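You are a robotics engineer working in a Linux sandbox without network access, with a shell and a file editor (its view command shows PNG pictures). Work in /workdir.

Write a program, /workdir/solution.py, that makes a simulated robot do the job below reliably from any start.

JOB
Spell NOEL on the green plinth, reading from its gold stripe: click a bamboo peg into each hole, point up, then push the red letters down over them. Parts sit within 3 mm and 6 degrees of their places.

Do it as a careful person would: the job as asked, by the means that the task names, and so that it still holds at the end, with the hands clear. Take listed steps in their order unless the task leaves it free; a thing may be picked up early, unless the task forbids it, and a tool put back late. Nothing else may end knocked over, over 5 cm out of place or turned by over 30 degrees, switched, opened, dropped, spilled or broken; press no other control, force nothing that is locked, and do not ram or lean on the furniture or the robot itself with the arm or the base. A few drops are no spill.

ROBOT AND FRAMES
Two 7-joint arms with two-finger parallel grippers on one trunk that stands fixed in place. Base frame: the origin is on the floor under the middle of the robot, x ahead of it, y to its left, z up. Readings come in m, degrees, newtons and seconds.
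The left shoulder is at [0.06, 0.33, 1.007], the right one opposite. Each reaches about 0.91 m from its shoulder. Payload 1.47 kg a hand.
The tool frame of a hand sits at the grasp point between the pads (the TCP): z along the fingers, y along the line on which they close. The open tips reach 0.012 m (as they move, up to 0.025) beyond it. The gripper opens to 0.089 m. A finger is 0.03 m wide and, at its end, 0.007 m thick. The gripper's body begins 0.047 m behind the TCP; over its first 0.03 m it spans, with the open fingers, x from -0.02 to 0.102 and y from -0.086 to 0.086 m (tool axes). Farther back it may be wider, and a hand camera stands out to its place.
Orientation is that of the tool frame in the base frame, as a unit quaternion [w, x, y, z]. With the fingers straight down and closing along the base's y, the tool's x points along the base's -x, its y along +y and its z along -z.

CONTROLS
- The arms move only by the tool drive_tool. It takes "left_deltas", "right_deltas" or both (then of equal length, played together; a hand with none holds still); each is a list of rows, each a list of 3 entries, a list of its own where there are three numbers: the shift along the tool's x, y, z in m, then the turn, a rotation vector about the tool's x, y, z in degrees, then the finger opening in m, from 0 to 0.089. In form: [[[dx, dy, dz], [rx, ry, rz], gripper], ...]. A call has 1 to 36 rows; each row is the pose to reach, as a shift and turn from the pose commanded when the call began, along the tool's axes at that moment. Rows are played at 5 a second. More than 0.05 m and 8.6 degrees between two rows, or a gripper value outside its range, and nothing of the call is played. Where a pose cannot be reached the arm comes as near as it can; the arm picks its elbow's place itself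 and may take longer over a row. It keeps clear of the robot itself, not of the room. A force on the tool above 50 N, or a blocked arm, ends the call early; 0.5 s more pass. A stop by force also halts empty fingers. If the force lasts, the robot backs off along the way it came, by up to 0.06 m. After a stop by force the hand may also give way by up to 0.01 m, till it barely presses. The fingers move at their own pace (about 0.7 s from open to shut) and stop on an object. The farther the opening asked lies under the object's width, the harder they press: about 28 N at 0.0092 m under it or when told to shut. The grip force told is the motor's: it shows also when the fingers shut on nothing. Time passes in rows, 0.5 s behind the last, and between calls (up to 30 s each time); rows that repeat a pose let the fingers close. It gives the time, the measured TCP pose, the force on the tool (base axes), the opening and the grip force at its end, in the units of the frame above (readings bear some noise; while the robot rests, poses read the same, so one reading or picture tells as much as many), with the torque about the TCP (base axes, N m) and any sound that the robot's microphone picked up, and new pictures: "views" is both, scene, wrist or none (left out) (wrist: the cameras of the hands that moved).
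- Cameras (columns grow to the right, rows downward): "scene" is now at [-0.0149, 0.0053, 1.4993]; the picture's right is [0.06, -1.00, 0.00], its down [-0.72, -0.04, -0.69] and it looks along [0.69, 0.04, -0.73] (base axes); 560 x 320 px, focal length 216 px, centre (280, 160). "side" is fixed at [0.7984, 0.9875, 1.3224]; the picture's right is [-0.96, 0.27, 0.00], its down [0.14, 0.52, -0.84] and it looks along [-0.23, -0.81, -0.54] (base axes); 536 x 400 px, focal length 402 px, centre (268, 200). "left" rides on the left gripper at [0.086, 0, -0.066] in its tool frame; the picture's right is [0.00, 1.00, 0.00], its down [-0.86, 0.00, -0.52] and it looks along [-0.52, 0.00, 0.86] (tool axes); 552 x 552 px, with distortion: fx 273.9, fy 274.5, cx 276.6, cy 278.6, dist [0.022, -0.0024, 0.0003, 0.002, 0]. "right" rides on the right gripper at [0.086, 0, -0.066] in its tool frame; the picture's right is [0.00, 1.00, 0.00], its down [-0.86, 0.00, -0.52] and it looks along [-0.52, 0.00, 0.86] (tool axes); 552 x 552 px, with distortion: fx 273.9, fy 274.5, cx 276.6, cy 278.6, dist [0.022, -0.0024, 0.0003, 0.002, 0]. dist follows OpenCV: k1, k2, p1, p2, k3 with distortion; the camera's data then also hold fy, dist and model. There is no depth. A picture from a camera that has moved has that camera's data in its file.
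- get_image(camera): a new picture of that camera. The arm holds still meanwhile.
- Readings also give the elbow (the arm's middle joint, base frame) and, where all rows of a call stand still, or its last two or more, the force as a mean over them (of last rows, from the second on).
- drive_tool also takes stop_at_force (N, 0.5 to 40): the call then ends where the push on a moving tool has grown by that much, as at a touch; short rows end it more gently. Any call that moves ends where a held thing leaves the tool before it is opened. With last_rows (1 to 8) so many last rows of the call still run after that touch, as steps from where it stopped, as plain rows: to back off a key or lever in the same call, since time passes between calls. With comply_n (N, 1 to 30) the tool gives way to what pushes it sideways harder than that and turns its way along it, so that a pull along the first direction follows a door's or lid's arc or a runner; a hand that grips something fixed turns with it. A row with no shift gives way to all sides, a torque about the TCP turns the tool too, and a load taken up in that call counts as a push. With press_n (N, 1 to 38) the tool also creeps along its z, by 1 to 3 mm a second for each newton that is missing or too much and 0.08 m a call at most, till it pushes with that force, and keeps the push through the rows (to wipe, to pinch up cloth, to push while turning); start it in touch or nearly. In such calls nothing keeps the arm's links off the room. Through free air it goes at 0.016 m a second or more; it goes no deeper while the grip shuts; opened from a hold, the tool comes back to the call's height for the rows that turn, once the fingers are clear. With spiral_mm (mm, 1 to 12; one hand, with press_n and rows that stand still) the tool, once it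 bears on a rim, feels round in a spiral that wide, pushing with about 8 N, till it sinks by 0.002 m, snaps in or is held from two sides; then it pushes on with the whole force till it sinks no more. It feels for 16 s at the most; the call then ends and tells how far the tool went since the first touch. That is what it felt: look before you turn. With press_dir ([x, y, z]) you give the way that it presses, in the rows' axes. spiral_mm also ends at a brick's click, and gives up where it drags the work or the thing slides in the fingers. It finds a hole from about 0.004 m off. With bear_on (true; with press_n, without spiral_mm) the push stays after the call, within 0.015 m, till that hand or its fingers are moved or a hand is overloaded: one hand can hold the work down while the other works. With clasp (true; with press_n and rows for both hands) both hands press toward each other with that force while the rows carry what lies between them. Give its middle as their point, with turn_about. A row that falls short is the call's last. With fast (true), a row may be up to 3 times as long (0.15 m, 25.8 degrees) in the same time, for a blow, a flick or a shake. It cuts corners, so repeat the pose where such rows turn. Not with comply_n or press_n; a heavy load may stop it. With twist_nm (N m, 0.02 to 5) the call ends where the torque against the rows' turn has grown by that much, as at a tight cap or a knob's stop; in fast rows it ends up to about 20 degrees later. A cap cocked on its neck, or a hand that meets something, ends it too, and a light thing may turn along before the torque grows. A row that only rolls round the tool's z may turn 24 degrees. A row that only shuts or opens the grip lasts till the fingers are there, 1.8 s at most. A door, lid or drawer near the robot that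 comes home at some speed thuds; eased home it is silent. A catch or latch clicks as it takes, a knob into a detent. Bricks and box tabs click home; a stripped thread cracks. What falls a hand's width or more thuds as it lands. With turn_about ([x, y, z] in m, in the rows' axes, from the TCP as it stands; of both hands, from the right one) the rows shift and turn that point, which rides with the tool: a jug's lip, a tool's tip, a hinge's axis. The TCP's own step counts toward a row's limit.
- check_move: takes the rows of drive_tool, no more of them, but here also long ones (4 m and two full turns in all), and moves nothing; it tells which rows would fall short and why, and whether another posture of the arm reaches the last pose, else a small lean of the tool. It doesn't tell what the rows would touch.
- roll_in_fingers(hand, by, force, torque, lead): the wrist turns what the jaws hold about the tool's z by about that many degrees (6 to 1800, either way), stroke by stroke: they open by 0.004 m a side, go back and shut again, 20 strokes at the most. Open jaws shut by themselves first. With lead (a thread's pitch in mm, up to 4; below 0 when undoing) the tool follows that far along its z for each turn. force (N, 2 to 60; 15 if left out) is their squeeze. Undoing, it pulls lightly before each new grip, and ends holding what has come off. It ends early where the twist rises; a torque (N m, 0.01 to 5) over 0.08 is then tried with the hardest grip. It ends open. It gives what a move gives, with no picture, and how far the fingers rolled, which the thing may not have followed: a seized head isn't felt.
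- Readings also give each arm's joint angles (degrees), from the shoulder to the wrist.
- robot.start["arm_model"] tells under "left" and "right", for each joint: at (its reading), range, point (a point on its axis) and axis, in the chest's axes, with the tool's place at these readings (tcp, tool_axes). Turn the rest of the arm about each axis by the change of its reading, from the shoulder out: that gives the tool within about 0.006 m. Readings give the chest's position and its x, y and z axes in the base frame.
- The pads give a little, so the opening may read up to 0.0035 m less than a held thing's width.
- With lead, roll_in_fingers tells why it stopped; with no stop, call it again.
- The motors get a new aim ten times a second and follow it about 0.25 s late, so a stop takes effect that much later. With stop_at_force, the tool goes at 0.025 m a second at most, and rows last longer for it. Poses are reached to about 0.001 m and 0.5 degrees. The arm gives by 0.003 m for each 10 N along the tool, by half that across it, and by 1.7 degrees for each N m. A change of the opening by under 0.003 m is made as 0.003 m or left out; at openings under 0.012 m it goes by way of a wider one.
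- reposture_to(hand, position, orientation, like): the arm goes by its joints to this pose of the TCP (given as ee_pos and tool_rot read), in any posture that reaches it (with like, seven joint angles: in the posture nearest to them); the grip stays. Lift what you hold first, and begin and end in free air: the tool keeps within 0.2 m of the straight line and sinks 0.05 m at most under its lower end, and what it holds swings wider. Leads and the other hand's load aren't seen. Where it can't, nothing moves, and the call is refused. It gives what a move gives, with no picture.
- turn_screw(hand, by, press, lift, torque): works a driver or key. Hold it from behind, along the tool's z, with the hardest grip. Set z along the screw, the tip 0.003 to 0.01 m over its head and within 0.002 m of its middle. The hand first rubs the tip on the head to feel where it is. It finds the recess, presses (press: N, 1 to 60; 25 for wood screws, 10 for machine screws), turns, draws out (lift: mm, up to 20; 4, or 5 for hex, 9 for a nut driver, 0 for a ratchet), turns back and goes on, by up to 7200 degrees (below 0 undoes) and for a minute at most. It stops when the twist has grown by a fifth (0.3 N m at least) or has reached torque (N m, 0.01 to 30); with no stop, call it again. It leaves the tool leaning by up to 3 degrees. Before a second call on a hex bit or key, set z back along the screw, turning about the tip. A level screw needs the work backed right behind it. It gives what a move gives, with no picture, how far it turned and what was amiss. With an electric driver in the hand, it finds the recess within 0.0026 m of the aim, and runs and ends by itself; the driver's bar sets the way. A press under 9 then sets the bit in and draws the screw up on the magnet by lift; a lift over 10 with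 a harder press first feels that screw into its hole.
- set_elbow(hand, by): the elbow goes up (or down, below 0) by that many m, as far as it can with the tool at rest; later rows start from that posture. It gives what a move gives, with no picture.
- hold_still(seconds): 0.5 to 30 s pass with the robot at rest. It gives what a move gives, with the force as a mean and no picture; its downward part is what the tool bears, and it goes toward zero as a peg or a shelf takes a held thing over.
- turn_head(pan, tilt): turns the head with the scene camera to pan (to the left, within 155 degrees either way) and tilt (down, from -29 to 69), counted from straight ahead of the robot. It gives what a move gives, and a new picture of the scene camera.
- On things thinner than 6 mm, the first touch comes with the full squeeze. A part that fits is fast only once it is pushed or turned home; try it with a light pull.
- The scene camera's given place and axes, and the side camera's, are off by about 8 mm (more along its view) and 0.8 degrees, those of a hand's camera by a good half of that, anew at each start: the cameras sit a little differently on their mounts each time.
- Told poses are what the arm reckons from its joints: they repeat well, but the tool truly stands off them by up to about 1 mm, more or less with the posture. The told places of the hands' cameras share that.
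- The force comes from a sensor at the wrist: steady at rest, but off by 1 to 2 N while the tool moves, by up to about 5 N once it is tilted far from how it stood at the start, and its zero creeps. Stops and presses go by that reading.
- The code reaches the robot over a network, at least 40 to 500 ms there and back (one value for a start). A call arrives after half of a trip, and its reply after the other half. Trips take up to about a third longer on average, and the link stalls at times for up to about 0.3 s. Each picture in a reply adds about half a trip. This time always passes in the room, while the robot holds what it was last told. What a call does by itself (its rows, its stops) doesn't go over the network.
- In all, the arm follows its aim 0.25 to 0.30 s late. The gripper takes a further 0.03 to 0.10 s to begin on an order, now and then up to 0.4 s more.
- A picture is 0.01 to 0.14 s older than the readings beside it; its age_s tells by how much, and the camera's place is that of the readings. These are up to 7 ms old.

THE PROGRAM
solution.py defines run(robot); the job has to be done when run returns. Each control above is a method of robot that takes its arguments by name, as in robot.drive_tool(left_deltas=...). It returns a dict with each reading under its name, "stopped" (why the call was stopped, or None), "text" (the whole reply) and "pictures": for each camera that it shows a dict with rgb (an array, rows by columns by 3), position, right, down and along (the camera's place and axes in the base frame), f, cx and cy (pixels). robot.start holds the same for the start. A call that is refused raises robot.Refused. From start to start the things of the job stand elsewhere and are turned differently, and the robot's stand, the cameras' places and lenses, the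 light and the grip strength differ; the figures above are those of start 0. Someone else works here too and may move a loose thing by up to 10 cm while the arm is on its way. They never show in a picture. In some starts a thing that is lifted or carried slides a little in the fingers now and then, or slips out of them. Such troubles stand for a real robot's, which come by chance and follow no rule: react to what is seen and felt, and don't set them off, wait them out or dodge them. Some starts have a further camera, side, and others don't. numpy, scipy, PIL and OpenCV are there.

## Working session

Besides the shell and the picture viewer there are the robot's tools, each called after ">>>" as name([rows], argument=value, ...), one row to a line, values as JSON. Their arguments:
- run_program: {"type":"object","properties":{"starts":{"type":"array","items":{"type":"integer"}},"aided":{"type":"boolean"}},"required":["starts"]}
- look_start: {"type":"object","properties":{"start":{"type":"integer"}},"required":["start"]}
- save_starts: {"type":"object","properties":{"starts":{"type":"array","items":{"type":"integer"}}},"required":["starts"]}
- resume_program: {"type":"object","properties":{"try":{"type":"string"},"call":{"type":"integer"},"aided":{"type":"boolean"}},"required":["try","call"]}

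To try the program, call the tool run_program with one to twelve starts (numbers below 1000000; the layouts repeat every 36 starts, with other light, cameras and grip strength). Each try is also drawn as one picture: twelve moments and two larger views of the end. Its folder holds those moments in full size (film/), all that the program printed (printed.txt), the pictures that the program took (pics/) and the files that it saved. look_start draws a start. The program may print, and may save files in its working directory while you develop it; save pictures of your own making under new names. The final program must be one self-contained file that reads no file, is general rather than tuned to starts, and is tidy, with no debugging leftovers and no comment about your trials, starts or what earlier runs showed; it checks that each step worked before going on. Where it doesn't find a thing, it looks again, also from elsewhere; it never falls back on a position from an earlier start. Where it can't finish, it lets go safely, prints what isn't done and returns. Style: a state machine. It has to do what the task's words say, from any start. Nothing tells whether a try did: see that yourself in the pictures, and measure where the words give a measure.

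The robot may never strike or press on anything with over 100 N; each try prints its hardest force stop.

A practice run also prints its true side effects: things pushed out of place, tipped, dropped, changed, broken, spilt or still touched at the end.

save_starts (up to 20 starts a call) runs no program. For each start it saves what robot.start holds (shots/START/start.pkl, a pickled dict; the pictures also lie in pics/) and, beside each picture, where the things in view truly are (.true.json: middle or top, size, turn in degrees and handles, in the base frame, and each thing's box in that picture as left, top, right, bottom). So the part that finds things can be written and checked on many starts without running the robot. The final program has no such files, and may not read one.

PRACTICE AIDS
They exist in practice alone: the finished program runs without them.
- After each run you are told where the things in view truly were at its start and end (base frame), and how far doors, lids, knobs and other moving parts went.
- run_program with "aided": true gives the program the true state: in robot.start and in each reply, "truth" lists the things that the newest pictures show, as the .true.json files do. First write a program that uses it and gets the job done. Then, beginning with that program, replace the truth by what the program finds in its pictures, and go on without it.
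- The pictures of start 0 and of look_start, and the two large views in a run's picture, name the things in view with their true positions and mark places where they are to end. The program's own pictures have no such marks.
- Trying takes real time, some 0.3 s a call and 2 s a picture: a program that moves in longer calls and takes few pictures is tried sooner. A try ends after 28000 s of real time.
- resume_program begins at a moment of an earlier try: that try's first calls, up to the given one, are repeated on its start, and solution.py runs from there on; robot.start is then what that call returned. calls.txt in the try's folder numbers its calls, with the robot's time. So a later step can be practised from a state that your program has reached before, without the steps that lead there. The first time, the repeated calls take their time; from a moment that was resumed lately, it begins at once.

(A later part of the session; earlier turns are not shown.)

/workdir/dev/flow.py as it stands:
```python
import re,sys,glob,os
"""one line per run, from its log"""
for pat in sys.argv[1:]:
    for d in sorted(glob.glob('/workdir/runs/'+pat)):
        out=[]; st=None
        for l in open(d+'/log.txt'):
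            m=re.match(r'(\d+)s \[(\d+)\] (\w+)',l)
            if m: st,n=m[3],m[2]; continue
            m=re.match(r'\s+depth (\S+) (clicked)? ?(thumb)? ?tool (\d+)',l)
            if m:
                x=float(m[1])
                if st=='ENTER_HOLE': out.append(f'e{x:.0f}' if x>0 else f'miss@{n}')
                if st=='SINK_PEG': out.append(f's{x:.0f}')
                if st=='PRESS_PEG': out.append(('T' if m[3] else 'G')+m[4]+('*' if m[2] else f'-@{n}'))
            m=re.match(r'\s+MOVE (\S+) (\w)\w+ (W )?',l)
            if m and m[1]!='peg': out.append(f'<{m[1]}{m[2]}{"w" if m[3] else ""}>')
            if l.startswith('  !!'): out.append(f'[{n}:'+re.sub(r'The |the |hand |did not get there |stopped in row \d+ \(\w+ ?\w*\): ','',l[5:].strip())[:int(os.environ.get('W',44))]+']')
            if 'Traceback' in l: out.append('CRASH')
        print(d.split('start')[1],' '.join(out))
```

```bash
cd /workdir; W=30 python3 dev/flow.py '032_*' | sed -E 's/e[0-9]+ s[0-9]+ T[0-9]+\* //g' | cut -c1-900; grep -n -B14 -A22 'shut to' runs/032_start12/log.txt | cut -c1-220
```

```text
0 <Nlw> <Ol> <Nl> <Er> <Llw> <Llw> <Lr> [386:NOEL stands on its pegs.]
10 <El> <Ll> <Nrw> <Nrw> <Nl> <Olw> <Olw> <Ol> [408:NOEL stands on its pegs.]
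12 <Ol> <Nl> <Ll> <Erw> [332:GRIP: fingers shut to 0 mm] <Erw> <Erw> <Er> [410:NOEL stands on its pegs.]
13 [64:peg has slid far in fingers.] [117:peg has slid far in fingers.] <Ol> <Ll> <Er> <Er> <Nrw> <Nrw> <Nl> [451:NOEL stands on its pegs.]
22 <Ll> <El> <Nl> <Olw> <Olw> [319:O has slid in fingers.] <Olw> <Ol> [360:NOEL stands on its pegs.]
26 miss@212 <Nl> <Ll> <Er> <Olw> <Olw> <Ol> [378:NOEL stands on its pegs.]
29 <Ol> <El> <Nl> <Ll> [325:NOEL stands on its pegs.]
31 <Ol> <Er> <Ll> <Nrw> <Nl> [377:NOEL stands on its pegs.]
32 miss@195 <Nr> <Er> <Lr> [314:L in is not seen well.] <Olw> <Ol> [370:NOEL stands on its pegs.]
33 [176:CARRY: left (held thing left t] [223:CARRY: left (held thing left t] <Ol> <Er> <Nl> <Ll> [385:NOEL stands on its pegs.]
35 <Er> <Nl> <Ll> <Olw> <Olw> <Ol> [336:O has slid in fingers.] <Ol> [358:NOEL stands on its pegs.]
5 <Ol> [251:O has slid in fingers.] <Ol> <Nrw> <Nl> <Ll> <Ll> <Erw> <Er> [399:NOEL stands on its pegs.]
256-507s [306] CARRY
257-518s [310] CHECK_GRIP
258-    slip foot [-0.0, -0.2, 2.3] angle -0.9 fit err [-0.6, -1.7, 1.8] yaw -90/-90.0 tilt 1/0 nominal err [-0.6, -0.7, -0.5] yaw -90/-90.0 tilt 0/0
259-518s [312] PUSH_LETTER
260-    [318] drive_tool {'stopped': 'row 8 (left hand): the force on the tool changed by as much as was asked; the c'}
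261-    off [0.3, 0.4, -0.2] [-0.2, -0.6, 3.9] w 29.9
262-527s [319] LET_GO
263-    measure L misfit 0.0 err [-1.6, -0.8, 1.2] yaw -91/-90.0 tilt 1/0
264-    after [0.0, 0.0, 0.0] err [-0.4, -1.0, -0.3] yaw -90/-90.0 tilt 0/0 True
265-530s [323] CHOOSE
266-    MOVE E right W 12/121 > 15/105 from [441.4, 53.4, -19.4] to [280.0, -80.0, -9.0] lean 90 rows 17
267-530s [323] APPROACH
268-    measure E misfit 0.009 err [1.4, -0.0, 1.2] yaw -150/-150.0 tilt 93/90
269-549s [332] GRIP
270:  !! GRIP: the fingers shut to 0 mm
271-558s [336] RECOVER
272-558s [336] CHOOSE
273-558s [336] FIND_LETTERS
274-    O [-41.0, 0.0, 55.0] err [-0.1, -0.0, -0.3] yaw 90/90.0 tilt 0/0
275-    L [123.0, 0.0, 55.0] err [-0.4, -1.0, -0.3] yaw -90/-90.0 tilt 0/0
276-    N [-123.0, -0.0, 55.0] err [0.0, -0.0, -0.3] yaw -90/-90.0 tilt 0/0
277-577s [347] CHOOSE
278-577s [347] FIND_LETTERS
279-    O [-41.0, 0.0, 55.0] err [-0.1, -0.0, -0.3] yaw 90/90.0 tilt 0/0
280-    L [123.0, 0.0, 55.0] err [-0.4, -1.0, -0.3] yaw -90/-90.0 tilt 0/0
281-    N [-123.0, -0.0, 55.0] err [0.0, -0.0, -0.3] yaw -90/-90.0 tilt 0/0
282-    E [493.3, -24.4, -21.0] err [0.7, -0.3, -0.2] yaw -148/-149.0 tilt 90/90
283-577s [347] CHOOSE
284-    MOVE E right W 0/130 > 0/107 from [493.3, -24.4, -21.0] to [280.0, -80.0, -9.0] lean 90 rows 16
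285-577s [347] APPROACH
286-    measure E misfit 0.006 err [1.7, -0.6, -0.3] yaw -149/-149.0 tilt 90/90
287-582s [351] GRIP
288-    w 42.3
289-587s [353] CARRY
290-592s [354] CHECK_GRIP
291-    slip foot [2.0, -3.5, -2.9] angle 1.6 fit err [1.4, -1.2, -2.6] yaw -150/-150.0 tilt 92/90 nominal err [-0.6, 2.3, 1.8] yaw -150/-150.0 tilt 90/90
292-592s [356] SET_DOWN
```

```bash
cd /workdir; for s in 5 22 35; do echo == $s; grep -n -B6 -A6 'has slid' runs/032_start$s/log.txt | cut -c1-250; done; echo == 32; grep -n -B8 -A10 'not seen well' runs/032_start32/log.txt | cut -c1-250
```

```text
== 5
219-    measure O misfit 0.0 err [-0.5, -0.1, -0.2] yaw 129/129.0 tilt 0/0
220-450s [246] GRIP
221-    w 17.7
222-457s [248] CARRY
223-463s [251] CHECK_GRIP
224-    slip foot [-0.0, -2.3, -8.4] angle -5.7 fit err [0.3, 1.9, -0.4] yaw 90/90.0 tilt 5/4 nominal err [0.3, -1.2, 8.3] yaw 90/90.0 tilt 0/4
225:  !! The O has slid in the fingers.
226-    MOVE O left 29/99 > 24/100 from [-44.1, -0.0, 78.3] to [-41.0, -0.0, 55.0] lean 0 rows 2
227-463s [253] CARRY
228-466s [254] CHECK_GRIP
229-    slip foot [-0.0, -0.8, 0.4] angle -0.7 fit err [-0.1, 1.9, 0.1] yaw 90/90.0 tilt 0/2 nominal err [-0.1, 2.1, -0.2] yaw 90/90.0 tilt 0/2
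230-466s [256] PUSH_LETTER
231-    off [-0.3, 0.1, 0.2] [-1.4, 0.2, 5.0] w 29.6
== 22
277-    measure O misfit 0.0 err [0.2, 0.3, 0.9] yaw 1/-180.0 tilt 90/90
278-557s [316] GRIP
279-    w 44.6
280-563s [318] CARRY
281-568s [319] CHECK_GRIP
282-    slip foot [2.7, 4.6, -3.2] angle 1.5 fit err [1.4, 0.7, 0.0] yaw -30/150.0 tilt 1/0 nominal err [-0.5, -2.7, 3.2] yaw -30/150.0 tilt 0/0
283:  !! The O has slid in the fingers.
284-    MOVE O left W 44/70 > 43/71 from [-328.4, -33.0, 52.8] to [-325.0, -35.0, 31.0] lean 0 rows 1
285-570s [322] CARRY
286-571s [323] CHECK_GRIP
287-    slip foot [0.1, 0.2, -0.2] angle 0.5 fit err [1.5, 1.8, -0.1] yaw -30/150.0 tilt 0/2 nominal err [1.6, 2.0, 0.0] yaw -30/150.0 tilt 0/2
288-571s [325] SET_DOWN
289-    [327] drive_tool {'stopped': 'row 13 (left hand): the force on the tool changed by as much as was asked; the '}
== 35
293-    measure O misfit 0.0 err [-1.5, -0.2, 0.3] yaw -30/150.0 tilt 0/0
294-577s [333] GRIP
295-    w 18.0
296-583s [335] CARRY
297-587s [336] CHECK_GRIP
298-    slip foot [0.0, 1.2, 0.1] angle -5.1 fit err [0.2, -3.5, 0.5] yaw -90/90.0 tilt 5/0 nominal err [0.2, 0.1, 0.6] yaw -90/90.0 tilt 0/0
299:  !! The O has slid in the fingers.
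300-    MOVE O left 0/-62 > 5/-66 from [-37.4, -62.0, 86.9] to [-41.0, -0.0, 55.0] lean 0 rows 1
301-587s [338] CARRY
302-589s [339] CHECK_GRIP
303-    slip foot [-0.0, 0.3, -0.3] angle -0.4 fit err [0.4, -2.6, -0.0] yaw -90/90.0 tilt 0/5 nominal err [0.4, -2.5, 0.3] yaw -90/90.0 tilt 0/5
304-589s [341] PUSH_LETTER
305-    [344] drive_tool {'stopped': 'row 8 (left hand): the force on the tool changed by as much as was asked; the c'}
== 32
253-522s [307] CHOOSE
254-    MOVE L right 17/-81 > 14/76 from [-281.4, -148.6, 31.3] to [123.0, -0.0, 55.0] lean 0 rows 17
255-522s [307] APPROACH
256-    measure L misfit 0.0 err [-0.5, 0.1, 0.5] yaw 155/155.0 tilt 0/0
257-527s [311] GRIP
258-    w 17.6
259-533s [313] CARRY
260-538s [314] CHECK_GRIP
261:  !! The L in the hand is not seen well.
262-    slip foot [0.0, 0.0, 0.0] angle 0.0 fit err [0.2, -1.3, 1.4] yaw -90/-90.0 tilt 0/0 nominal err [0.2, -1.3, 1.4] yaw -90/-90.0 tilt 0/0
263-538s [316] PUSH_LETTER
264-    [320] drive_tool {'stopped': 'row 7 (right hand): the force on the tool changed by as much as was asked; the '}
265-    off [0.6, 0.0, 0.5] [-1.4, -0.4, 4.4] w 30.0
266-546s [321] LET_GO
267-    measure L misfit 0.0 err [1.1, -1.2, -3.1] yaw -90/-90.0 tilt 0/0
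268-    after [0.0, 0.0, 0.0] err [-0.7, -0.3, 0.5] yaw -90/-90.0 tilt 0/0 True
269-550s [325] CHOOSE
270-    MOVE O left W 17/74 > 75/110 from [-457.8, -65.8, -21.8] to [-325.0, -125.0, 31.0] lean 0 rows 20
271-550s [325] APPROACH
```

```bash
cd /workdir; tail -32 runs/031_start11/log.txt | cut -c1-220; echo; tail -30 runs/031_start17/log.txt | cut -c1-220
```

```text
    O [-236.7, -124.3, 30.9] err [0.4, 0.1, 0.5] yaw 120/120.0 tilt 0/0
    E [304.1, -78.6, 30.8] err [-0.1, 0.2, 0.3] yaw 146/147.0 tilt 0/0
    L [-291.5, 31.9, 31.2] err [0.6, 0.6, 0.7] yaw 141/141.0 tilt 0/0
    N [258.8, 16.1, 30.8] err [-0.3, 1.3, 0.3] yaw 132/132.0 tilt 0/0
736s [380] CHOOSE
    MOVE N right 0/-61 > 0/-67 from [258.8, 16.1, 30.8] to [325.0, 10.0, 31.0] lean 0 rows 2
736s [380] APPROACH
    measure N misfit 0.001 err [-0.3, 0.9, 0.3] yaw 132/132.0 tilt 0/0
744s [385] GRIP
    w 17.6
750s [387] CARRY
752s [388] CHECK_GRIP
    slip foot [0.9, -1.6, -18.5] angle 2.0 fit err [0.1, 0.2, 6.8] yaw 120/120.0 tilt 2/0 nominal err [0.2, 0.1, 25.3] yaw 120/120.0 tilt 0/0
  !! The N has slid in the fingers.
    MOVE N right 0/-67 > 2/-70 from [324.8, 9.9, 37.4] to [280.0, 10.0, 31.0] lean 0 rows 3
760s [392] CARRY
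762s [393] CHECK_GRIP
    slip foot [-1.0, 1.8, -5.8] angle -1.6 fit err [-0.1, 0.9, 1.0] yaw 120/120.0 tilt 2/2 nominal err [0.1, 0.4, 6.8] yaw 120/120.0 tilt 0/2
  !! The N has slid in the fingers.
    MOVE N right 2/-71 > 0/-71 from [279.5, 9.7, 50.2] to [280.0, 10.0, 31.0] lean 0 rows 1
762s [395] CARRY
764s [396] CHECK_GRIP
    slip foot [-0.1, 0.1, 0.4] angle 0.2 fit err [-0.2, 0.5, 1.3] yaw 120/120.0 tilt 0/0 nominal err [-0.0, 0.2, 0.9] yaw 120/120.0 tilt 0/0
764s [398] SET_DOWN
    [400] drive_tool {'stopped': 'row 13 (right hand): the force on the tool changed by as much as was asked; the'}
    off [0.1, 0.4, 0.5] [-0.4, 0.1, 0.2] w 17.6
769s [400] LET_GO
    measure N misfit 0.0 err [-0.1, -0.1, 0.5] yaw 120/120.0 tilt 0/0
    after [402.2, 10.3, -24.1] err [-0.1, -0.1, 0.5] yaw 120/120.0 tilt 0/0 False
772s [404] CHOOSE
772s [404] FINISH
  !! Not done: no peg is clicked into hole 6; the N is not on its pegs; the O is not on its pegs; the E is not on its pegs; the L is not on its pegs.

528s [296] CHOOSE
528s [296] FIND_LETTERS
    O [-41.0, 0.0, 55.0] err [-0.4, 0.5, 0.3] yaw -90/101.0 tilt 0/0
    E [41.0, 0.0, 55.0] err [0.8, 0.5, 0.3] yaw -90/-90.0 tilt 0/0
    N [342.2, -92.3, 30.9] err [0.3, -0.0, 0.1] yaw 85/85.0 tilt 0/0
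539s [304] CHOOSE
539s [304] FIND_LETTERS
    O [-41.0, 0.0, 55.0] err [-0.4, 0.5, 0.3] yaw -90/101.0 tilt 0/0
    E [41.0, 0.0, 55.0] err [0.8, 0.5, 0.3] yaw -90/-90.0 tilt 0/0
    N [342.2, -92.3, 30.9] err [0.3, -0.0, 0.1] yaw 85/85.0 tilt 0/0
    L [-47.7, -64.2, 11.5] err [1.3, 1.0, 0.8] yaw 173/-60.0 tilt 90/90
539s [304] CHOOSE
    MOVE N right 30/-105 > 29/59 from [342.2, -92.3, 30.9] to [-123.0, -0.0, 55.0] lean 0 rows 33
539s [304] APPROACH
    measure N misfit 0.0 err [0.2, 0.3, 0.1] yaw 85/85.0 tilt 0/0
551s [309] GRIP
    w 17.8
557s [311] CARRY
566s [313] CHECK_GRIP
    slip foot [-0.0, 1.3, -2.3] angle -0.0 fit err [0.4, 0.0, -1.7] yaw -90/-90.0 tilt 0/0 nominal err [0.4, -1.3, 0.6] yaw -90/-90.0 tilt 0/0
566s [315] PUSH_LETTER
    [318] drive_tool {'stopped': 'row 7 (right hand): the force on the tool changed by as much as was asked; the '}
    [319] drive_tool {'stopped': 'row 6 (right hand): the force on the tool changed by as much as was asked; the '}
    off [-0.5, 0.3, 0.6] [0.5, -0.3, 5.1] w 30.0
575s [320] LET_GO
    measure N misfit 0.003 err [1.5, -0.6, -0.2] yaw -89/-90.0 tilt 1/0
    after [0.0, 0.0, 0.0] err [1.4, -0.5, 0.3] yaw -90/-90.0 tilt 0/0 True
579s [324] CHOOSE
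579s [324] FINISH
  !! Not done: the L is not on its pegs.
```

```bash
cd /workdir; grep -n -E '!!|loose|MOVE|INSPECT' runs/031_start11/log.txt | cut -c1-200 | head -50; grep -n -E '^ *(23[0-9]|24[0-9]|25[0-9])\b' runs/031_start11/calls.txt | head -5
```

```text
12:    MOVE peg left 15/128 > 15/124 from [-120.0, -120.0, 14.0] to [-148.0, 0.0, 26.0] lean 0 rows 4
30:    MOVE peg left 0/129 > 0/129 from [-148.0, 0.0, 27.0] to [-148.0, 0.0, 20.0] lean 0 rows 1
39:    MOVE peg left 15/133 > 15/128 from [-80.0, -120.0, 14.0] to [-98.0, 0.0, 26.0] lean 0 rows 4
57:    MOVE peg left 0/133 > 0/133 from [-98.0, 0.0, 26.3] to [-98.0, 0.0, 20.0] lean 0 rows 1
66:    MOVE peg left 15/137 > 15/133 from [-40.0, -120.0, 14.0] to [-41.0, 0.0, 26.0] lean 0 rows 4
84:    MOVE peg left 0/138 > 0/138 from [-41.0, 0.0, 25.0] to [-41.0, 0.0, 20.0] lean 0 rows 1
93:    MOVE peg left 15/110 > 15/108 from [0.0, -120.0, 14.0] to [21.0, 0.0, 26.0] lean 0 rows 10
111:    MOVE peg left 0/113 > 0/113 from [21.0, 0.0, 27.7] to [21.0, 0.0, 20.0] lean 0 rows 1
120:    MOVE peg left 0/29 > 0/99 from [40.0, -120.0, 14.0] to [53.0, 0.0, 26.0] lean 0 rows 12
138:    MOVE peg left 7/128 > 7/128 from [53.0, 0.0, 26.9] to [53.0, 0.0, 20.0] lean 0 rows 1
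147:    MOVE peg right 0/-62 > 0/-115 from [80.0, -120.0, 14.0] to [101.0, 0.0, 26.0] lean 0 rows 15
154:  !! CARRY: the right hand did not get there (stopped in row 14 (right hand): the held thing left the tool; the commanded pose is now the measured one)
267:    loose [90.3, -53.7, -20.0] heading -119 err [-0.4, -2.5, 0.5] tilt 90/90 yaw 152.0
269:    MOVE peg left 15/-65 > 15/-145 from [120.0, -120.0, 14.0] to [142.0, 0.0, 26.0] lean 0 rows 12
287:    MOVE peg right 0/-142 > 0/-142 from [142.0, 0.0, 27.1] to [142.0, 0.0, 20.0] lean 0 rows 1
296:    MOVE O right W 0/141 > 0/130 from [49.2, -158.8, 31.1] to [235.0, -125.0, 31.0] lean 0 rows 5
311:    MOVE O left W 15/15 > 15/1 from [234.1, -123.9, 31.0] to [-235.0, -125.0, 31.0] lean 0 rows 12
319:  !! The O has slid in the fingers.
320:    MOVE O left W 14/1 > 64/89 from [-235.0, -119.9, 33.2] to [-235.0, -125.0, 31.0] lean 0 rows 9
331:    MOVE N left 44/-15 > 45/-63 from [292.2, 47.2, 31.1] to [-325.0, -80.0, 31.0] lean 0 rows 24
337:  !! CARRY: the left hand did not get there (stopped in row 15 (left hand): the held thing left the tool; the commanded pose is now the measured one)
352:    MOVE N left 30/-12 > 30/-52 from [282.6, 38.7, 30.8] to [-325.0, -80.0, 31.0] lean 0 rows 24
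357:  !! FORCED DROP N 8 91
358:  !! CARRY: forced drop
373:    MOVE N right 0/-61 > 0/-67 from [258.8, 16.1, 30.8] to [325.0, 10.0, 31.0] lean 0 rows 2
381:  !! The N has slid in the fingers.
382:    MOVE N right 0/-67 > 2/-70 from [324.8, 9.9, 37.4] to [280.0, 10.0, 31.0] lean 0 rows 3
386:  !! The N has slid in the fingers.
387:    MOVE N right 2/-71 > 0/-71 from [279.5, 9.7, 50.2] to [280.0, 10.0, 31.0] lean 0 rows 1
399:  !! Not done: no peg is clicked into hole 6; the N is not on its pegs; the O is not on its pegs; the E is not on its pegs; the L is not on its pegs.
230:230 423.4 s drive_tool
231:231 429.0 s reposture_to
232:232 430.9 s drive_tool
233:233 431.1 s get_image
234:234 433.1 s drive_tool
```

```bash
cd /workdir; sed -n 148,270p runs/031_start11/log.txt | grep -v '^    [NOEL] ' | cut -c1-160 | head -70
```

```text
269s [161] APPROACH
    measure peg misfit 0.007 err [0.0, 0.4, 0.5] tilt 0/0
284s [169] GRIP
    w 7.9
288s [171] CARRY
    [172] drive_tool {'stopped': 'row 14 (right hand): the held thing left the tool; the commanded pose is now th', 'heard': 'thud'}
  !! CARRY: the right hand did not get there (stopped in row 14 (right hand): the held thing left the tool; the commanded pose is now the measured one)
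291s [172] RECOVER
291s [172] PUT_AWAY
291s [172] CHOOSE
291s [172] FIND_PEGS
311s [183] CHOOSE
311s [183] FIND_PEGS
    locate_end [3.0, -0.5, -0.3] 0.433
    locate_end [3.2, -2.5, -1.9] 0.577
    locate_end [0.3, -3.3, -1.9] 0.683
    locate_end [0.3, -1.0, -0.6] 0.739
    locate_end [0.1, -2.0, 0.0] 0.315
    locate_end [-0.6, -4.2, -0.1] 0.246
    locate_end [-1.2, -1.2, -0.1] 0.748
    locate_end [-1.7, 0.1, -0.5] 0.735
339s [195] CHOOSE
339s [195] FIND_PEGS
361s [204] CHOOSE
361s [204] FIND_PEGS
    locate_end [1.2, 2.8, -3.4] 0.528
    locate_end [1.9, 3.1, -3.6] 0.480
    locate_end [-2.0, 0.8, -2.2] 0.284
    locate_end [-2.3, 0.5, -2.1] 0.203
    locate_end [0.8, 3.9, -0.4] 0.491
    locate_end [1.1, 3.7, -0.2] 0.473
    locate_end [1.6, -2.9, 0.5] 0.028
    locate_end [-0.2, 0.8, -0.0] 0.000
382s [214] CHOOSE
382s [214] FIND_PEGS
    locate_end [1.5, 3.0, -3.7] 0.518
    locate_end [2.0, 3.3, -3.9] 0.473
    locate_end [-1.5, 0.8, -1.7] 0.260
    locate_end [-1.3, 0.6, -1.4] 0.183
    locate_end [0.9, 4.2, -0.4] 0.477
    locate_end [1.2, 4.3, -0.3] 0.456
    locate_end [1.8, -2.6, 0.6] 0.008
    locate_end [0.7, 0.0, 0.3] 0.000
411s [225] CHOOSE
411s [225] FIND_PEGS
438s [237] CHOOSE
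438s [237] FIND_PEGS
    locate_end [2.5, -4.3, 1.4] 0.415
    locate_end [2.5, -3.2, 0.8] 0.566
    locate_end [1.0, -4.1, 2.8] 0.457
    locate_end [0.9, -3.6, 2.4] 0.615
    locate_end [1.8, 5.1, 2.1] 0.318
    locate_end [1.8, 5.1, 2.1] 0.428
    locate_end [0.9, 0.1, 1.1] 0.363
    locate_end [1.0, 0.8, 0.9] 0.503
    locate_end [2.6, 2.3, 1.9] 0.326
    locate_end [3.0, 0.3, 0.2] 0.384
    locate_end [3.3, -4.2, -2.2] 0.373
    locate_end [3.3, -4.2, -2.2] 0.514
460s [247] CHOOSE
460s [247] FIND_PEGS
    locate_end [4.7, 2.5, -2.3] 0.194
    locate_end [4.7, 2.5, -2.3] 0.131
    locate_end [5.0, -0.7, -0.2] 0.512
    locate_end [5.0, -0.1, -0.4] 0.491
    locate_end [3.6, 1.6, 3.8] 0.314
    locate_end [3.6, 1.6, 3.8] 0.217
    locate_end [1.0, -2.2, 0.9] 0.515
    locate_end [-0.1, -2.1, -0.5] 0.653
    locate_end [5.0, 2.6, 1.7] 0.000
```

```bash
cd /workdir; cat src/f_things.py
```

```text
# ---------------------------------------------------------------------------- the letters

LETTER_SIZE = np.array([0.07, 0.03, 0.11])
RESTS = [np.eye(3), rot(X, 180), rot(X, 90), rot(X, -90), rot(Y, 90), rot(Y, -90)]


class Shape:
    """A letter: convex outlines in millimetres, drawn out to the letter's thickness."""

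    grain, least_area, tolerance = 1.5 * MM, 4e-4, 0.08
    foot = -Z * LETTER_SIZE[2] / 2

    def __init__(self, name, outlines, holes, place, look_alikes):
        self.name, self.holes = name, holes
        self.seat = pose([place * MM, 0, LETTER_SIZE[2] / 2])
        self.look_alikes = pose(rotation=[np.eye(3), *look_alikes])
        self.pieces = [np.array([[x, y, z] for y in (-15, 15) for x, z in corners]) * MM for corners in outlines]
        grid = np.moveaxis(np.mgrid[-35:36:2.5, -15:16:2.5, -55:56:2.5], 0, 3)
        face = [[any(cv2.pointPolygonTest(np.float32(corners), (x, z), True) > -1.3 for corners in outlines)
                 for x, _, z in column] for column in grid[:, 0]]
        inside = np.pad(np.broadcast_to(np.array(face)[:, None], grid.shape[:3]), 1)
        depth = ndimage.distance_transform_cdt(inside)[1:-1, 1:-1, 1:-1]
        self.surface = grid[depth == 1] * MM
        self.sparse = grid[::2, ::3, ::2][depth[::2, ::3, ::2] == 1] * MM
        self.core = grid[2::4, 2::4, 2::5][depth[2::4, 2::4, 2::5] > 1] * MM

    def alike(self, first, second, distance, angle):
        """Whether two poses give the same silhouettes, within a distance and an angle."""
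        distances, angles = apart(first, second @ self.look_alikes)
        return distances[0] < distance and angles.min() < angle

    def distinct(self, turns, angle):
        """The orientations that differ from each other by more than an angle."""
        kept = np.zeros((0, 3, 3))
        for turn in turns:
            traces = np.einsum('aij,bij->ab', kept, turn @ self.look_alikes[:, :3, :3])
            if not (traces > 1 + 2 * math.cos(math.radians(angle))).any():
                kept = np.concatenate([kept, [turn]])
        return kept

    def resting_turns(self):
        return self.distinct([rot(Z, yaw) @ rest for rest in RESTS for yaw in range(0, 360, 15)], 5)

    def all_turns(self):
        return self.distinct(Rotation.random(5000, random_state=0).as_matrix(), 18)


def bar(left, right, low, high):
    return [(left, low), (right, low), (right, high), (left, high)]


O_SIDE = [(11, -55), (18, -54.2), (23.5, -51.9), (28.3, -48.3), (31.9, -43.5), (34.2, -38), (35, -32),
          (35, 32), (34.2, 38), (31.9, 43.5), (28.3, 48.3), (23.5, 51.9), (18, 54.2), (11, 55)]
N_STROKE = [(-35, 55), (-35, 50), (13, -55), (35, -55), (35, -50), (-13, 55)]
LETTERS = [
    Shape('N', [bar(-35, -15, -55, 55), bar(15, 35, -55, 55), N_STROKE], (0, 1), -123, [rot(Y, 180)]),
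    Shape('O', [O_SIDE, [(-x, z) for x, z in O_SIDE], bar(-12, 12, 31, 55), bar(-12, 12, -55, -31)],
          (2,), -41, [rot(Y, 180), rot(Z, 180), rot(X, 180)]),
    Shape('E', [bar(-35, -11, -55, 55), bar(-35, 35, -55, -31), bar(-35, 27, -11, 11), bar(-35, 35, 31, 55)],
          (3, 4), 41, [rot(X, 180)]),
    Shape('L', [bar(-35, -11, -55, 55), bar(-35, 35, -55, -31)], (5, 6), 123, []),
]


class RedSpace:
    """The cells of a box over the table that look red from all sides."""

    CELL, RIM = 0.006, 14

    def __init__(self, evidence, low, high):
        self.corner = np.array(low) - self.CELL * self.RIM
        size = np.ceil((np.array(high) - low) / self.CELL).astype(int)
        cells = np.argwhere(np.ones(size, bool)) + self.RIM
        kept, votes = evidence.carve(self.corner + cells * self.CELL, 2)
        self.scores = np.full(size + 2 * self.RIM, -1.5, np.float32)
        self.scores[tuple(cells[kept].T)] = np.where(votes >= 2, 1, -0.2)
        near = ndimage.maximum_filter(ndimage.binary_erosion(self.scores > 0), 7)
        self.middles = cells[near[tuple(cells.T)]]

    def guesses(self, shape, turns, levels=None):
        """Poses of a letter that fill the red cells best, a few for each place."""
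        found, scores_at = [], self.scores.ravel()
        strides = np.array(self.scores.strides) // self.scores.itemsize
        cells = self.middles[self.middles.sum(1) % 2 == 0 if levels else (self.middles % 2 == 0).all(1)]
        cells = cells[::len(cells) // (60000 if levels else 6000) + 1]
        for turn in turns:
            middles, heights = cells, self.corner[2] + cells[:, 2] * self.CELL
            if levels:
                wanted = np.array(levels) + np.abs(turn[2]) @ LETTER_SIZE / 2
                nearest = wanted[np.abs(heights[:, None] - wanted).argmin(1)]
                level = np.abs(heights - nearest) < self.CELL / 2
                middles, heights = cells[level], nearest[level]
            bases, offsets = middles @ strides, np.rint(shape.core @ turn.T / self.CELL).astype(int) @ strides
            likely = np.flatnonzero(scores_at[bases[:, None] + offsets[::7]].mean(1) > 0.1)
            scores = scores_at[bases[likely, None] + offsets].mean(1)
            while len(likely) and scores.max() > 0.3:
                tied = likely[scores > scores.max() - 0.02]
                tied = tied[np.abs(middles[tied] - middles[tied[0]]).max(1) <= 6]
                best = tied[np.abs(middles[tied] - middles[tied].mean(0)).sum(1).argmin()]
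                place = [*(self.corner + middles[best] * self.CELL)[:2], heights[best]]
                found.append((scores.max(), pose(place, turn)))
                elsewhere = np.abs(middles[likely] - middles[best]).max(1) > 6
                likely, scores = likely[elsewhere], scores[elsewhere]
        kept = []
        for _, frame in sorted(found, key=lambda guess: -guess[0])[:500]:
            rivals = [other for other in kept if np.linalg.norm(other[:3, 3] - frame[:3, 3]) < 0.045]
            if len(rivals) < 6 and len(kept) < 24 and not any(shape.alike(frame, other, 0.02, 35) for other in rivals):
                kept.append(frame)
        return kept


def find_letters(views, shapes, others, low, high, top):
    """Poses of those letters that the views show beyond doubt within a box, and doubtful ones.

    Letters are sought at rest on the table, the board or the plinth first, then in any pose.
    """
    sure, doubtful = {}, {}
    for tumbled in (False, True):
        known = [*others, *sure.items()]
        evidence = Evidence(views, 'red', known)
        space, fits = RedSpace(evidence, low, high), []
        for shape in shapes:
            if shape not in sure:
                guesses = space.guesses(shape, shape.resting_turns, [top + TABLE, top + BOARD, top])
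                fits += [(shape, evidence.refine(shape, frame, AT_REST), 1.0) for frame in guesses]
                if tumbled:
                    fits += [(shape, evidence.refine(shape, frame, ANYHOW, (9, 9, 7, 7, 5, 3, 2)), 0.98)
                             for frame in space.guesses(shape, shape.all_turns) + guesses[:6]]
        chosen, leads = {}, {}
        while fits:
            evidence = Evidence(views, 'red', [*known, *chosen.items()])
            gains = np.array([favour * evidence.gain(shape, frame) for shape, frame, favour in fits])
            if gains.max() < 1e-3:
                break
            shape, frame, _ = fits[gains.argmax()]
            rivals = [gain for gain, (other, rival, _) in zip(gains, fits) if apart(frame, rival)[0] < 0.05
                      and not (other is shape and shape.alike(frame, rival, 0.012, 20))]
            chosen[shape], leads[shape] = frame, 1 - max(rivals, default=0) / gains.max()
            fits = [fit for fit, gain in zip(fits, gains) if fit[0] is not shape and gain > 1e-3]
        doubtful = {}
        for shape, frame in chosen.items():
            evidence = Evidence(views, 'red', [*known, *(pair for pair in chosen.items() if pair[0] is not shape)])
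            clear = evidence.fits(shape, frame, 0.06 if tumbled else 0.025) and leads[shape] > 0.025
            (sure if clear else doubtful)[shape] = frame
        if len(sure) == len(shapes):
            break
    return sure, doubtful


def hole_contrast(view, shape, frame, others):
    """How plainly the lower end of a letter at this pose shows holes; None if it isn't seen well."""
    sight = view.camera[:3, 3] - apply(frame, -Z * LETTER_SIZE[2] / 2)
    if -unit(sight) @ frame[:3, 2] < 0.5 or np.linalg.norm(sight) > 0.33:
        return None
    screen = silhouette(view, [pair for pair in others if view.depths(pair[1][:3, 3]) < view.depths(frame[:3, 3])])
    colour = cv2.GaussianBlur(view.rgb[..., 0] - view.rgb[..., 1], (0, 0), 0.7)
    patch, dips = level_grid(np.arange(-8, 9), np.arange(-10, 11), -52) * MM, []
    for hole in shape.holes:
        points = apply(frame, patch + X * (HOLES[hole, 0] - shape.seat[0, 3]))
        if view.sees(points).all() and (view.sample(view.red, points) > 0).mean() > 0.6 \
                and not view.sample(screen, points).any():
            shades = view.sample(colour, points)
            dips.append((1 - shades / ndimage.grey_closing(shades, 13).clip(5))[4:-4, 5:-5].max())
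    return np.mean(dips) if dips else None


# ---------------------------------------------------------------------------- the pegs

PEG_LENGTH, PEG_RADIUS, HOLE_DEPTH, RACK_SHOWING = 0.038, 0.004, 0.018, 0.026
RACK_HOLES = np.array([[x * MM, -0.12, -0.012] for x in range(-120, 121, 40)])
PEG_TURNS = [pose(rotation=rot(Z, heading)) for heading in range(0, 360, 15)]
POINT = ((0, 0.7 * MM), (5.5 * MM, PEG_RADIUS))        # the radii of a peg's ends, going inward
FOOT = ((0, 3.3 * MM), (MM, PEG_RADIUS))


class Peg:
    """A peg; its frame has its origin at the point, and z away from the foot."""

    name, grain, least_area, foot = 'peg', 0.6 * MM, 4e-5, -Z * PEG_LENGTH

    def __init__(self, frame, rim=None, hole=None):
        self.frame, self.hole, self.clicked = frame, hole, False
        self.home = False                       # whether it is pressed in as far as it goes
        self.rim = rim                          # the level of the rack or plinth that it stands in

    @property
    def tolerance(self):
        return 0.45 if self.rim is None else 0.8

    @property
    def showing(self):
        return PEG_LENGTH if self.rim is None else np.clip(self.frame[2, 3] - self.rim, 0.01, PEG_LENGTH)

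    @property
    def pieces(self):
        ring = np.array([rot(Z, angle) @ X for angle in range(0, 360, 36)])
        return [np.vstack([ring * radius - Z * depth for depth, radius in (*POINT, (self.showing, PEG_RADIUS))])]

    @property
    def surface(self):
        return skin(block((-3, 3), (-3, 3), (-self.showing / MM, 0)), 0.002)

    sparse = surface

    @property
    def standing(self):
        return slant_of(self.frame[:3, 2]) < 25


PATTERN_STEP = 0.2 * MM
ALONG, ACROSS = np.mgrid[-30:31, -32:33] * PATTERN_STEP


def best_match(view, image, origin, axes, pattern, reach):
    """Slide a pattern over a plane through an origin: the point where it fits best, and how well."""
    middle = np.array(pattern.shape) // 2
    rows, columns = middle + np.rint(np.array(reach) / PATTERN_STEP).astype(int)
    grid = origin + PATTERN_STEP * np.moveaxis(np.mgrid[-rows:rows + 1, -columns:columns + 1], 0, 2) @ axes
    scores = cv2.matchTemplate(view.sample(image, grid), cv2.GaussianBlur(np.float32(pattern), (0, 0), 2),
                               cv2.TM_CCOEFF_NORMED)
    return grid[tuple(middle + np.unravel_index(scores.argmax(), scores.shape))], scores.max()


def locate_hole(view, near):
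    """The middle of an open hole of the plinth, and how well it shows."""
    green = view.rgb[..., 1]
    usual = np.median(view.sample(green, near + level_grid(*[np.arange(-12, 13) * MM] * 2, 0.0)))
    return best_match(view, np.minimum(green, 0.8 * usual), near, np.array([X, Y]),
                      np.hypot(ALONG, ACROSS) > 4.4 * MM, (0.008, 0.008))


def locate_end(view, end, inward, outline, reach):
    """A peg's end of some outline, sought across the line of sight, and how well it shows."""
    sight = unit(end - view.camera[:3, 3])
    across = unit(np.cross(sight, inward))
    along = np.cross(sight, across)
    depths = np.arange(0, 0.02, PATTERN_STEP)
    radii = np.hypot((ALONG[..., None] - depths * (along @ inward)) / max(abs(sight @ inward), 0.1), ACROSS[..., None])
    image = np.clip(view.yellow - view.carrier.board_yellow, 0.03, 0.2)
    return best_match(view, image, end, np.array([along, across]),
                      (radii < np.interp(depths, *zip(*outline))).any(-1), (reach, 3 * MM))


def peg_at(middle, axis):
    """The pose of a peg with this middle and this direction from its foot to its point; lying, its x points down."""
    level = unit(np.cross(Z, axis)) if axis[2] < 0.999 else Y
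    return pose(middle + axis * PEG_LENGTH / 2, np.c_[np.cross(level, axis), level, axis])


def rests(frame, plinth):
    """Whether a peg at this pose bears on the table or the kit, without reaching into them."""
    line = apply(inverse(plinth) @ frame, np.linspace(0.1, 0.9, 9)[:, None] * Peg.foot)
    return 0 < (line[:, 2] - kit_levels(line)).min() < 2.2 * PEG_RADIUS


def yellow_lumps(evidence, plinth):
    """The middles and long axes of lumps on the table that look like bamboo from all sides."""
    grid = np.moveaxis(np.mgrid[-0.65:0.65:0.003, -0.25:0.3:0.003, TABLE + 0.003:0.04:0.003], 0, 3).astype(np.float32)
    heights = grid[..., 2] - kit_levels(grid[:, :, :1])
    free = np.flatnonzero((heights > 2 * MM) & (heights < PEG_LENGTH + 4 * MM))
    kept, votes = evidence.carve(apply(plinth, grid.reshape(-1, 3)[free]), 1)
    solid = np.zeros(grid.shape[:3], bool)
    solid.ravel()[free[kept[votes >= 2]]] = True
    labels, _ = ndimage.label(solid)
    for label, window in enumerate(ndimage.find_objects(labels), 1):
        inside = labels[window] == label
        points = apply(plinth, grid[window][inside])
        if 15 < len(points) < 600 and heights[window][inside].min() < 0.009:
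            yield points.mean(0), np.linalg.svd(points - points.mean(0), full_matrices=False)[2][0]


def find_pegs(views, known, plinth, leniency):
    """Pegs at rest that the views show, apart from the known ones, and places that are in doubt.

    With a leniency that grows from 0 to 1, less clear a sight of a peg will do.
    """
    evidence = Evidence(views, 'bamboo', [(peg, peg.frame) for peg in known])
    found, doubtful = [], []
    for middle, axis in yellow_lumps(evidence, plinth):
        ground = middle * [1, 1, 0] + Z * (plinth[2, 3] + kit_levels(apply(inverse(plinth), middle)))
        peg, level = Peg(None), unit(axis * [1, 1, 0])
        fits = [(evidence.best(peg, [peg_at(place, axis)], hold), favour) for place, axis, hold, favour in (
            (ground + Z * PEG_RADIUS, level, AT_REST, 1.0), (ground + Z * PEG_LENGTH / 2, Z, AT_REST, 1.0),
            (middle, axis * np.sign(axis[2]), ANYHOW, 0.93))]
        peg.frame = max(fits, key=lambda fit: fit[1] * evidence.gain(peg, fit[0]) * rests(fit[0], plinth))[0]
        lead = 1 if peg.standing else sum(point_lead(view, peg) for view in views)
        if lead < 0:
            peg.frame = evidence.refine(peg, peg_at(apply(peg.frame, peg.foot / 2), -peg.frame[:3, 2]), AT_REST)
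        misfit = evidence.misfit(peg, peg.frame)
        if misfit is not None and misfit < 0.4 and rests(peg.frame, plinth):
            clear = misfit < 0.08 + 0.22 * leniency and abs(lead) > 0.04 - 0.035 * leniency
            (found if clear else doubtful).append((misfit, peg))
    found, doubtful = (sorted(pairs, key=lambda pair: pair[0]) for pairs in (found, doubtful))
    return [peg for _, peg in found], [apply(peg.frame, peg.foot / 2) for _, peg in doubtful]


def point_lead(view, peg):
    """How much better a peg's ends fit as they are than changed round, if a view shows them near and from the side."""
    ends, axis = apply(peg.frame, [0 * Z, peg.foot]), peg.frame[:3, 2]
    sight = ends.mean(0) - view.camera[:3, 3]
    if np.linalg.norm(sight) > 0.25 or abs(unit(sight) @ axis) > 0.75 or not view.sees(ends).all():
        return 0.0
    scores = np.array([[locate_end(view, end, inward, outline, 5 * MM)[1] for outline in (POINT, FOOT)]
                       for end, inward in zip(ends, (-axis, axis))])
    return ((scores.max(1) > 0.8) * (scores @ [1, -1])) @ [1, -1]
```

>>> resume_program(try="031_start11", call=172, aided=true)

```text
start 11: the program crashed; ended at 291 s after 0 calls; force stops 0; side effects: none; picture: runs/033_start11/film.png
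truly, at the start (base frame, m): tall letter n middle [0.742, -0.212, 0.807], turned 134.0 degrees; tall letter o middle [0.536, 0.031, 0.807], turned 89.0 degrees; tall letter e middle [0.616, -0.224, 0.807], turned 147.0 degrees; tall letter l middle [0.727, 0.371, 0.807], turned 141.0 degrees; bamboo peg middle [0.575, 0.2, 0.771], turned -90.0 degrees; bamboo peg middle [0.575, 0.16, 0.771], turned -90.0 degrees; bamboo peg middle [0.575, 0.12, 0.771], turned -90.0 degrees; bamboo peg middle [0.575, 0.08, 0.771], turned -90.0 degrees; bamboo peg middle [0.575, 0.04, 0.771], turned -90.0 degrees; bamboo peg middle [0.575, 0.0, 0.771], turned -90.0 degrees; bamboo peg middle [0.575, -0.04, 0.771], turned -90.0 degrees; sign kit board middle [0.635, 0.08, 0.752], turned -90.0 degrees; sign plinth middle [0.695, 0.08, 0.764], turned -90.0 degrees
truly, at the end (base frame, m): tall letter n middle [0.742, -0.212, 0.807], turned 134.0 degrees; tall letter o middle [0.536, 0.031, 0.807], turned 89.0 degrees; tall letter e middle [0.616, -0.224, 0.807], turned 147.0 degrees; tall letter l middle [0.727, 0.371, 0.807], turned 141.0 degrees; bamboo peg middle [0.695, 0.229, 0.776], turned -90.0 degrees; bamboo peg middle [0.695, 0.179, 0.776], turned -88.0 degrees; bamboo peg middle [0.695, 0.122, 0.776], turned -89.0 degrees; bamboo peg middle [0.695, 0.06, 0.776], turned -88.0 degrees; bamboo peg middle [0.694, 0.028, 0.776], turned -12.0 degrees; bamboo peg middle [0.651, 0.009, 0.756], turned 152.0 degrees; bamboo peg middle [0.575, -0.04, 0.771], turned -90.0 degrees; sign plinth middle [0.695, 0.081, 0.764], turned -90.0 degrees; sign kit board middle [0.635, 0.08, 0.752], turned -90.0 degrees; ballpoint pen middle [0.873, -0.013, 0.744], turned -180.0 degrees;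 foam letter b middle [0.883, 0.056, 0.761], turned 171.0 degrees; full stop template middle [0.883, -0.062, 0.74], turned -90.0 degrees
Traceback (most recent call last):
  File "solution.py", line 2583, in run
    tape = Tape(robot, log); job = Job(tape); instrument(job, tape, log)
                                              ~~~~~~~~~~^^^^^^^^^^^^^^^^
  File "solution.py", line 2550, in instrument
    rng = np.random.default_rng(zlib.crc32(tape.start['pictures']['scene']['rgb'].tobytes())); dropped = collections.Counter()
                                           ~~~~~~~~~~~~~~~~~~~~~~^^^^^^^^^
KeyError: 'scene'
```

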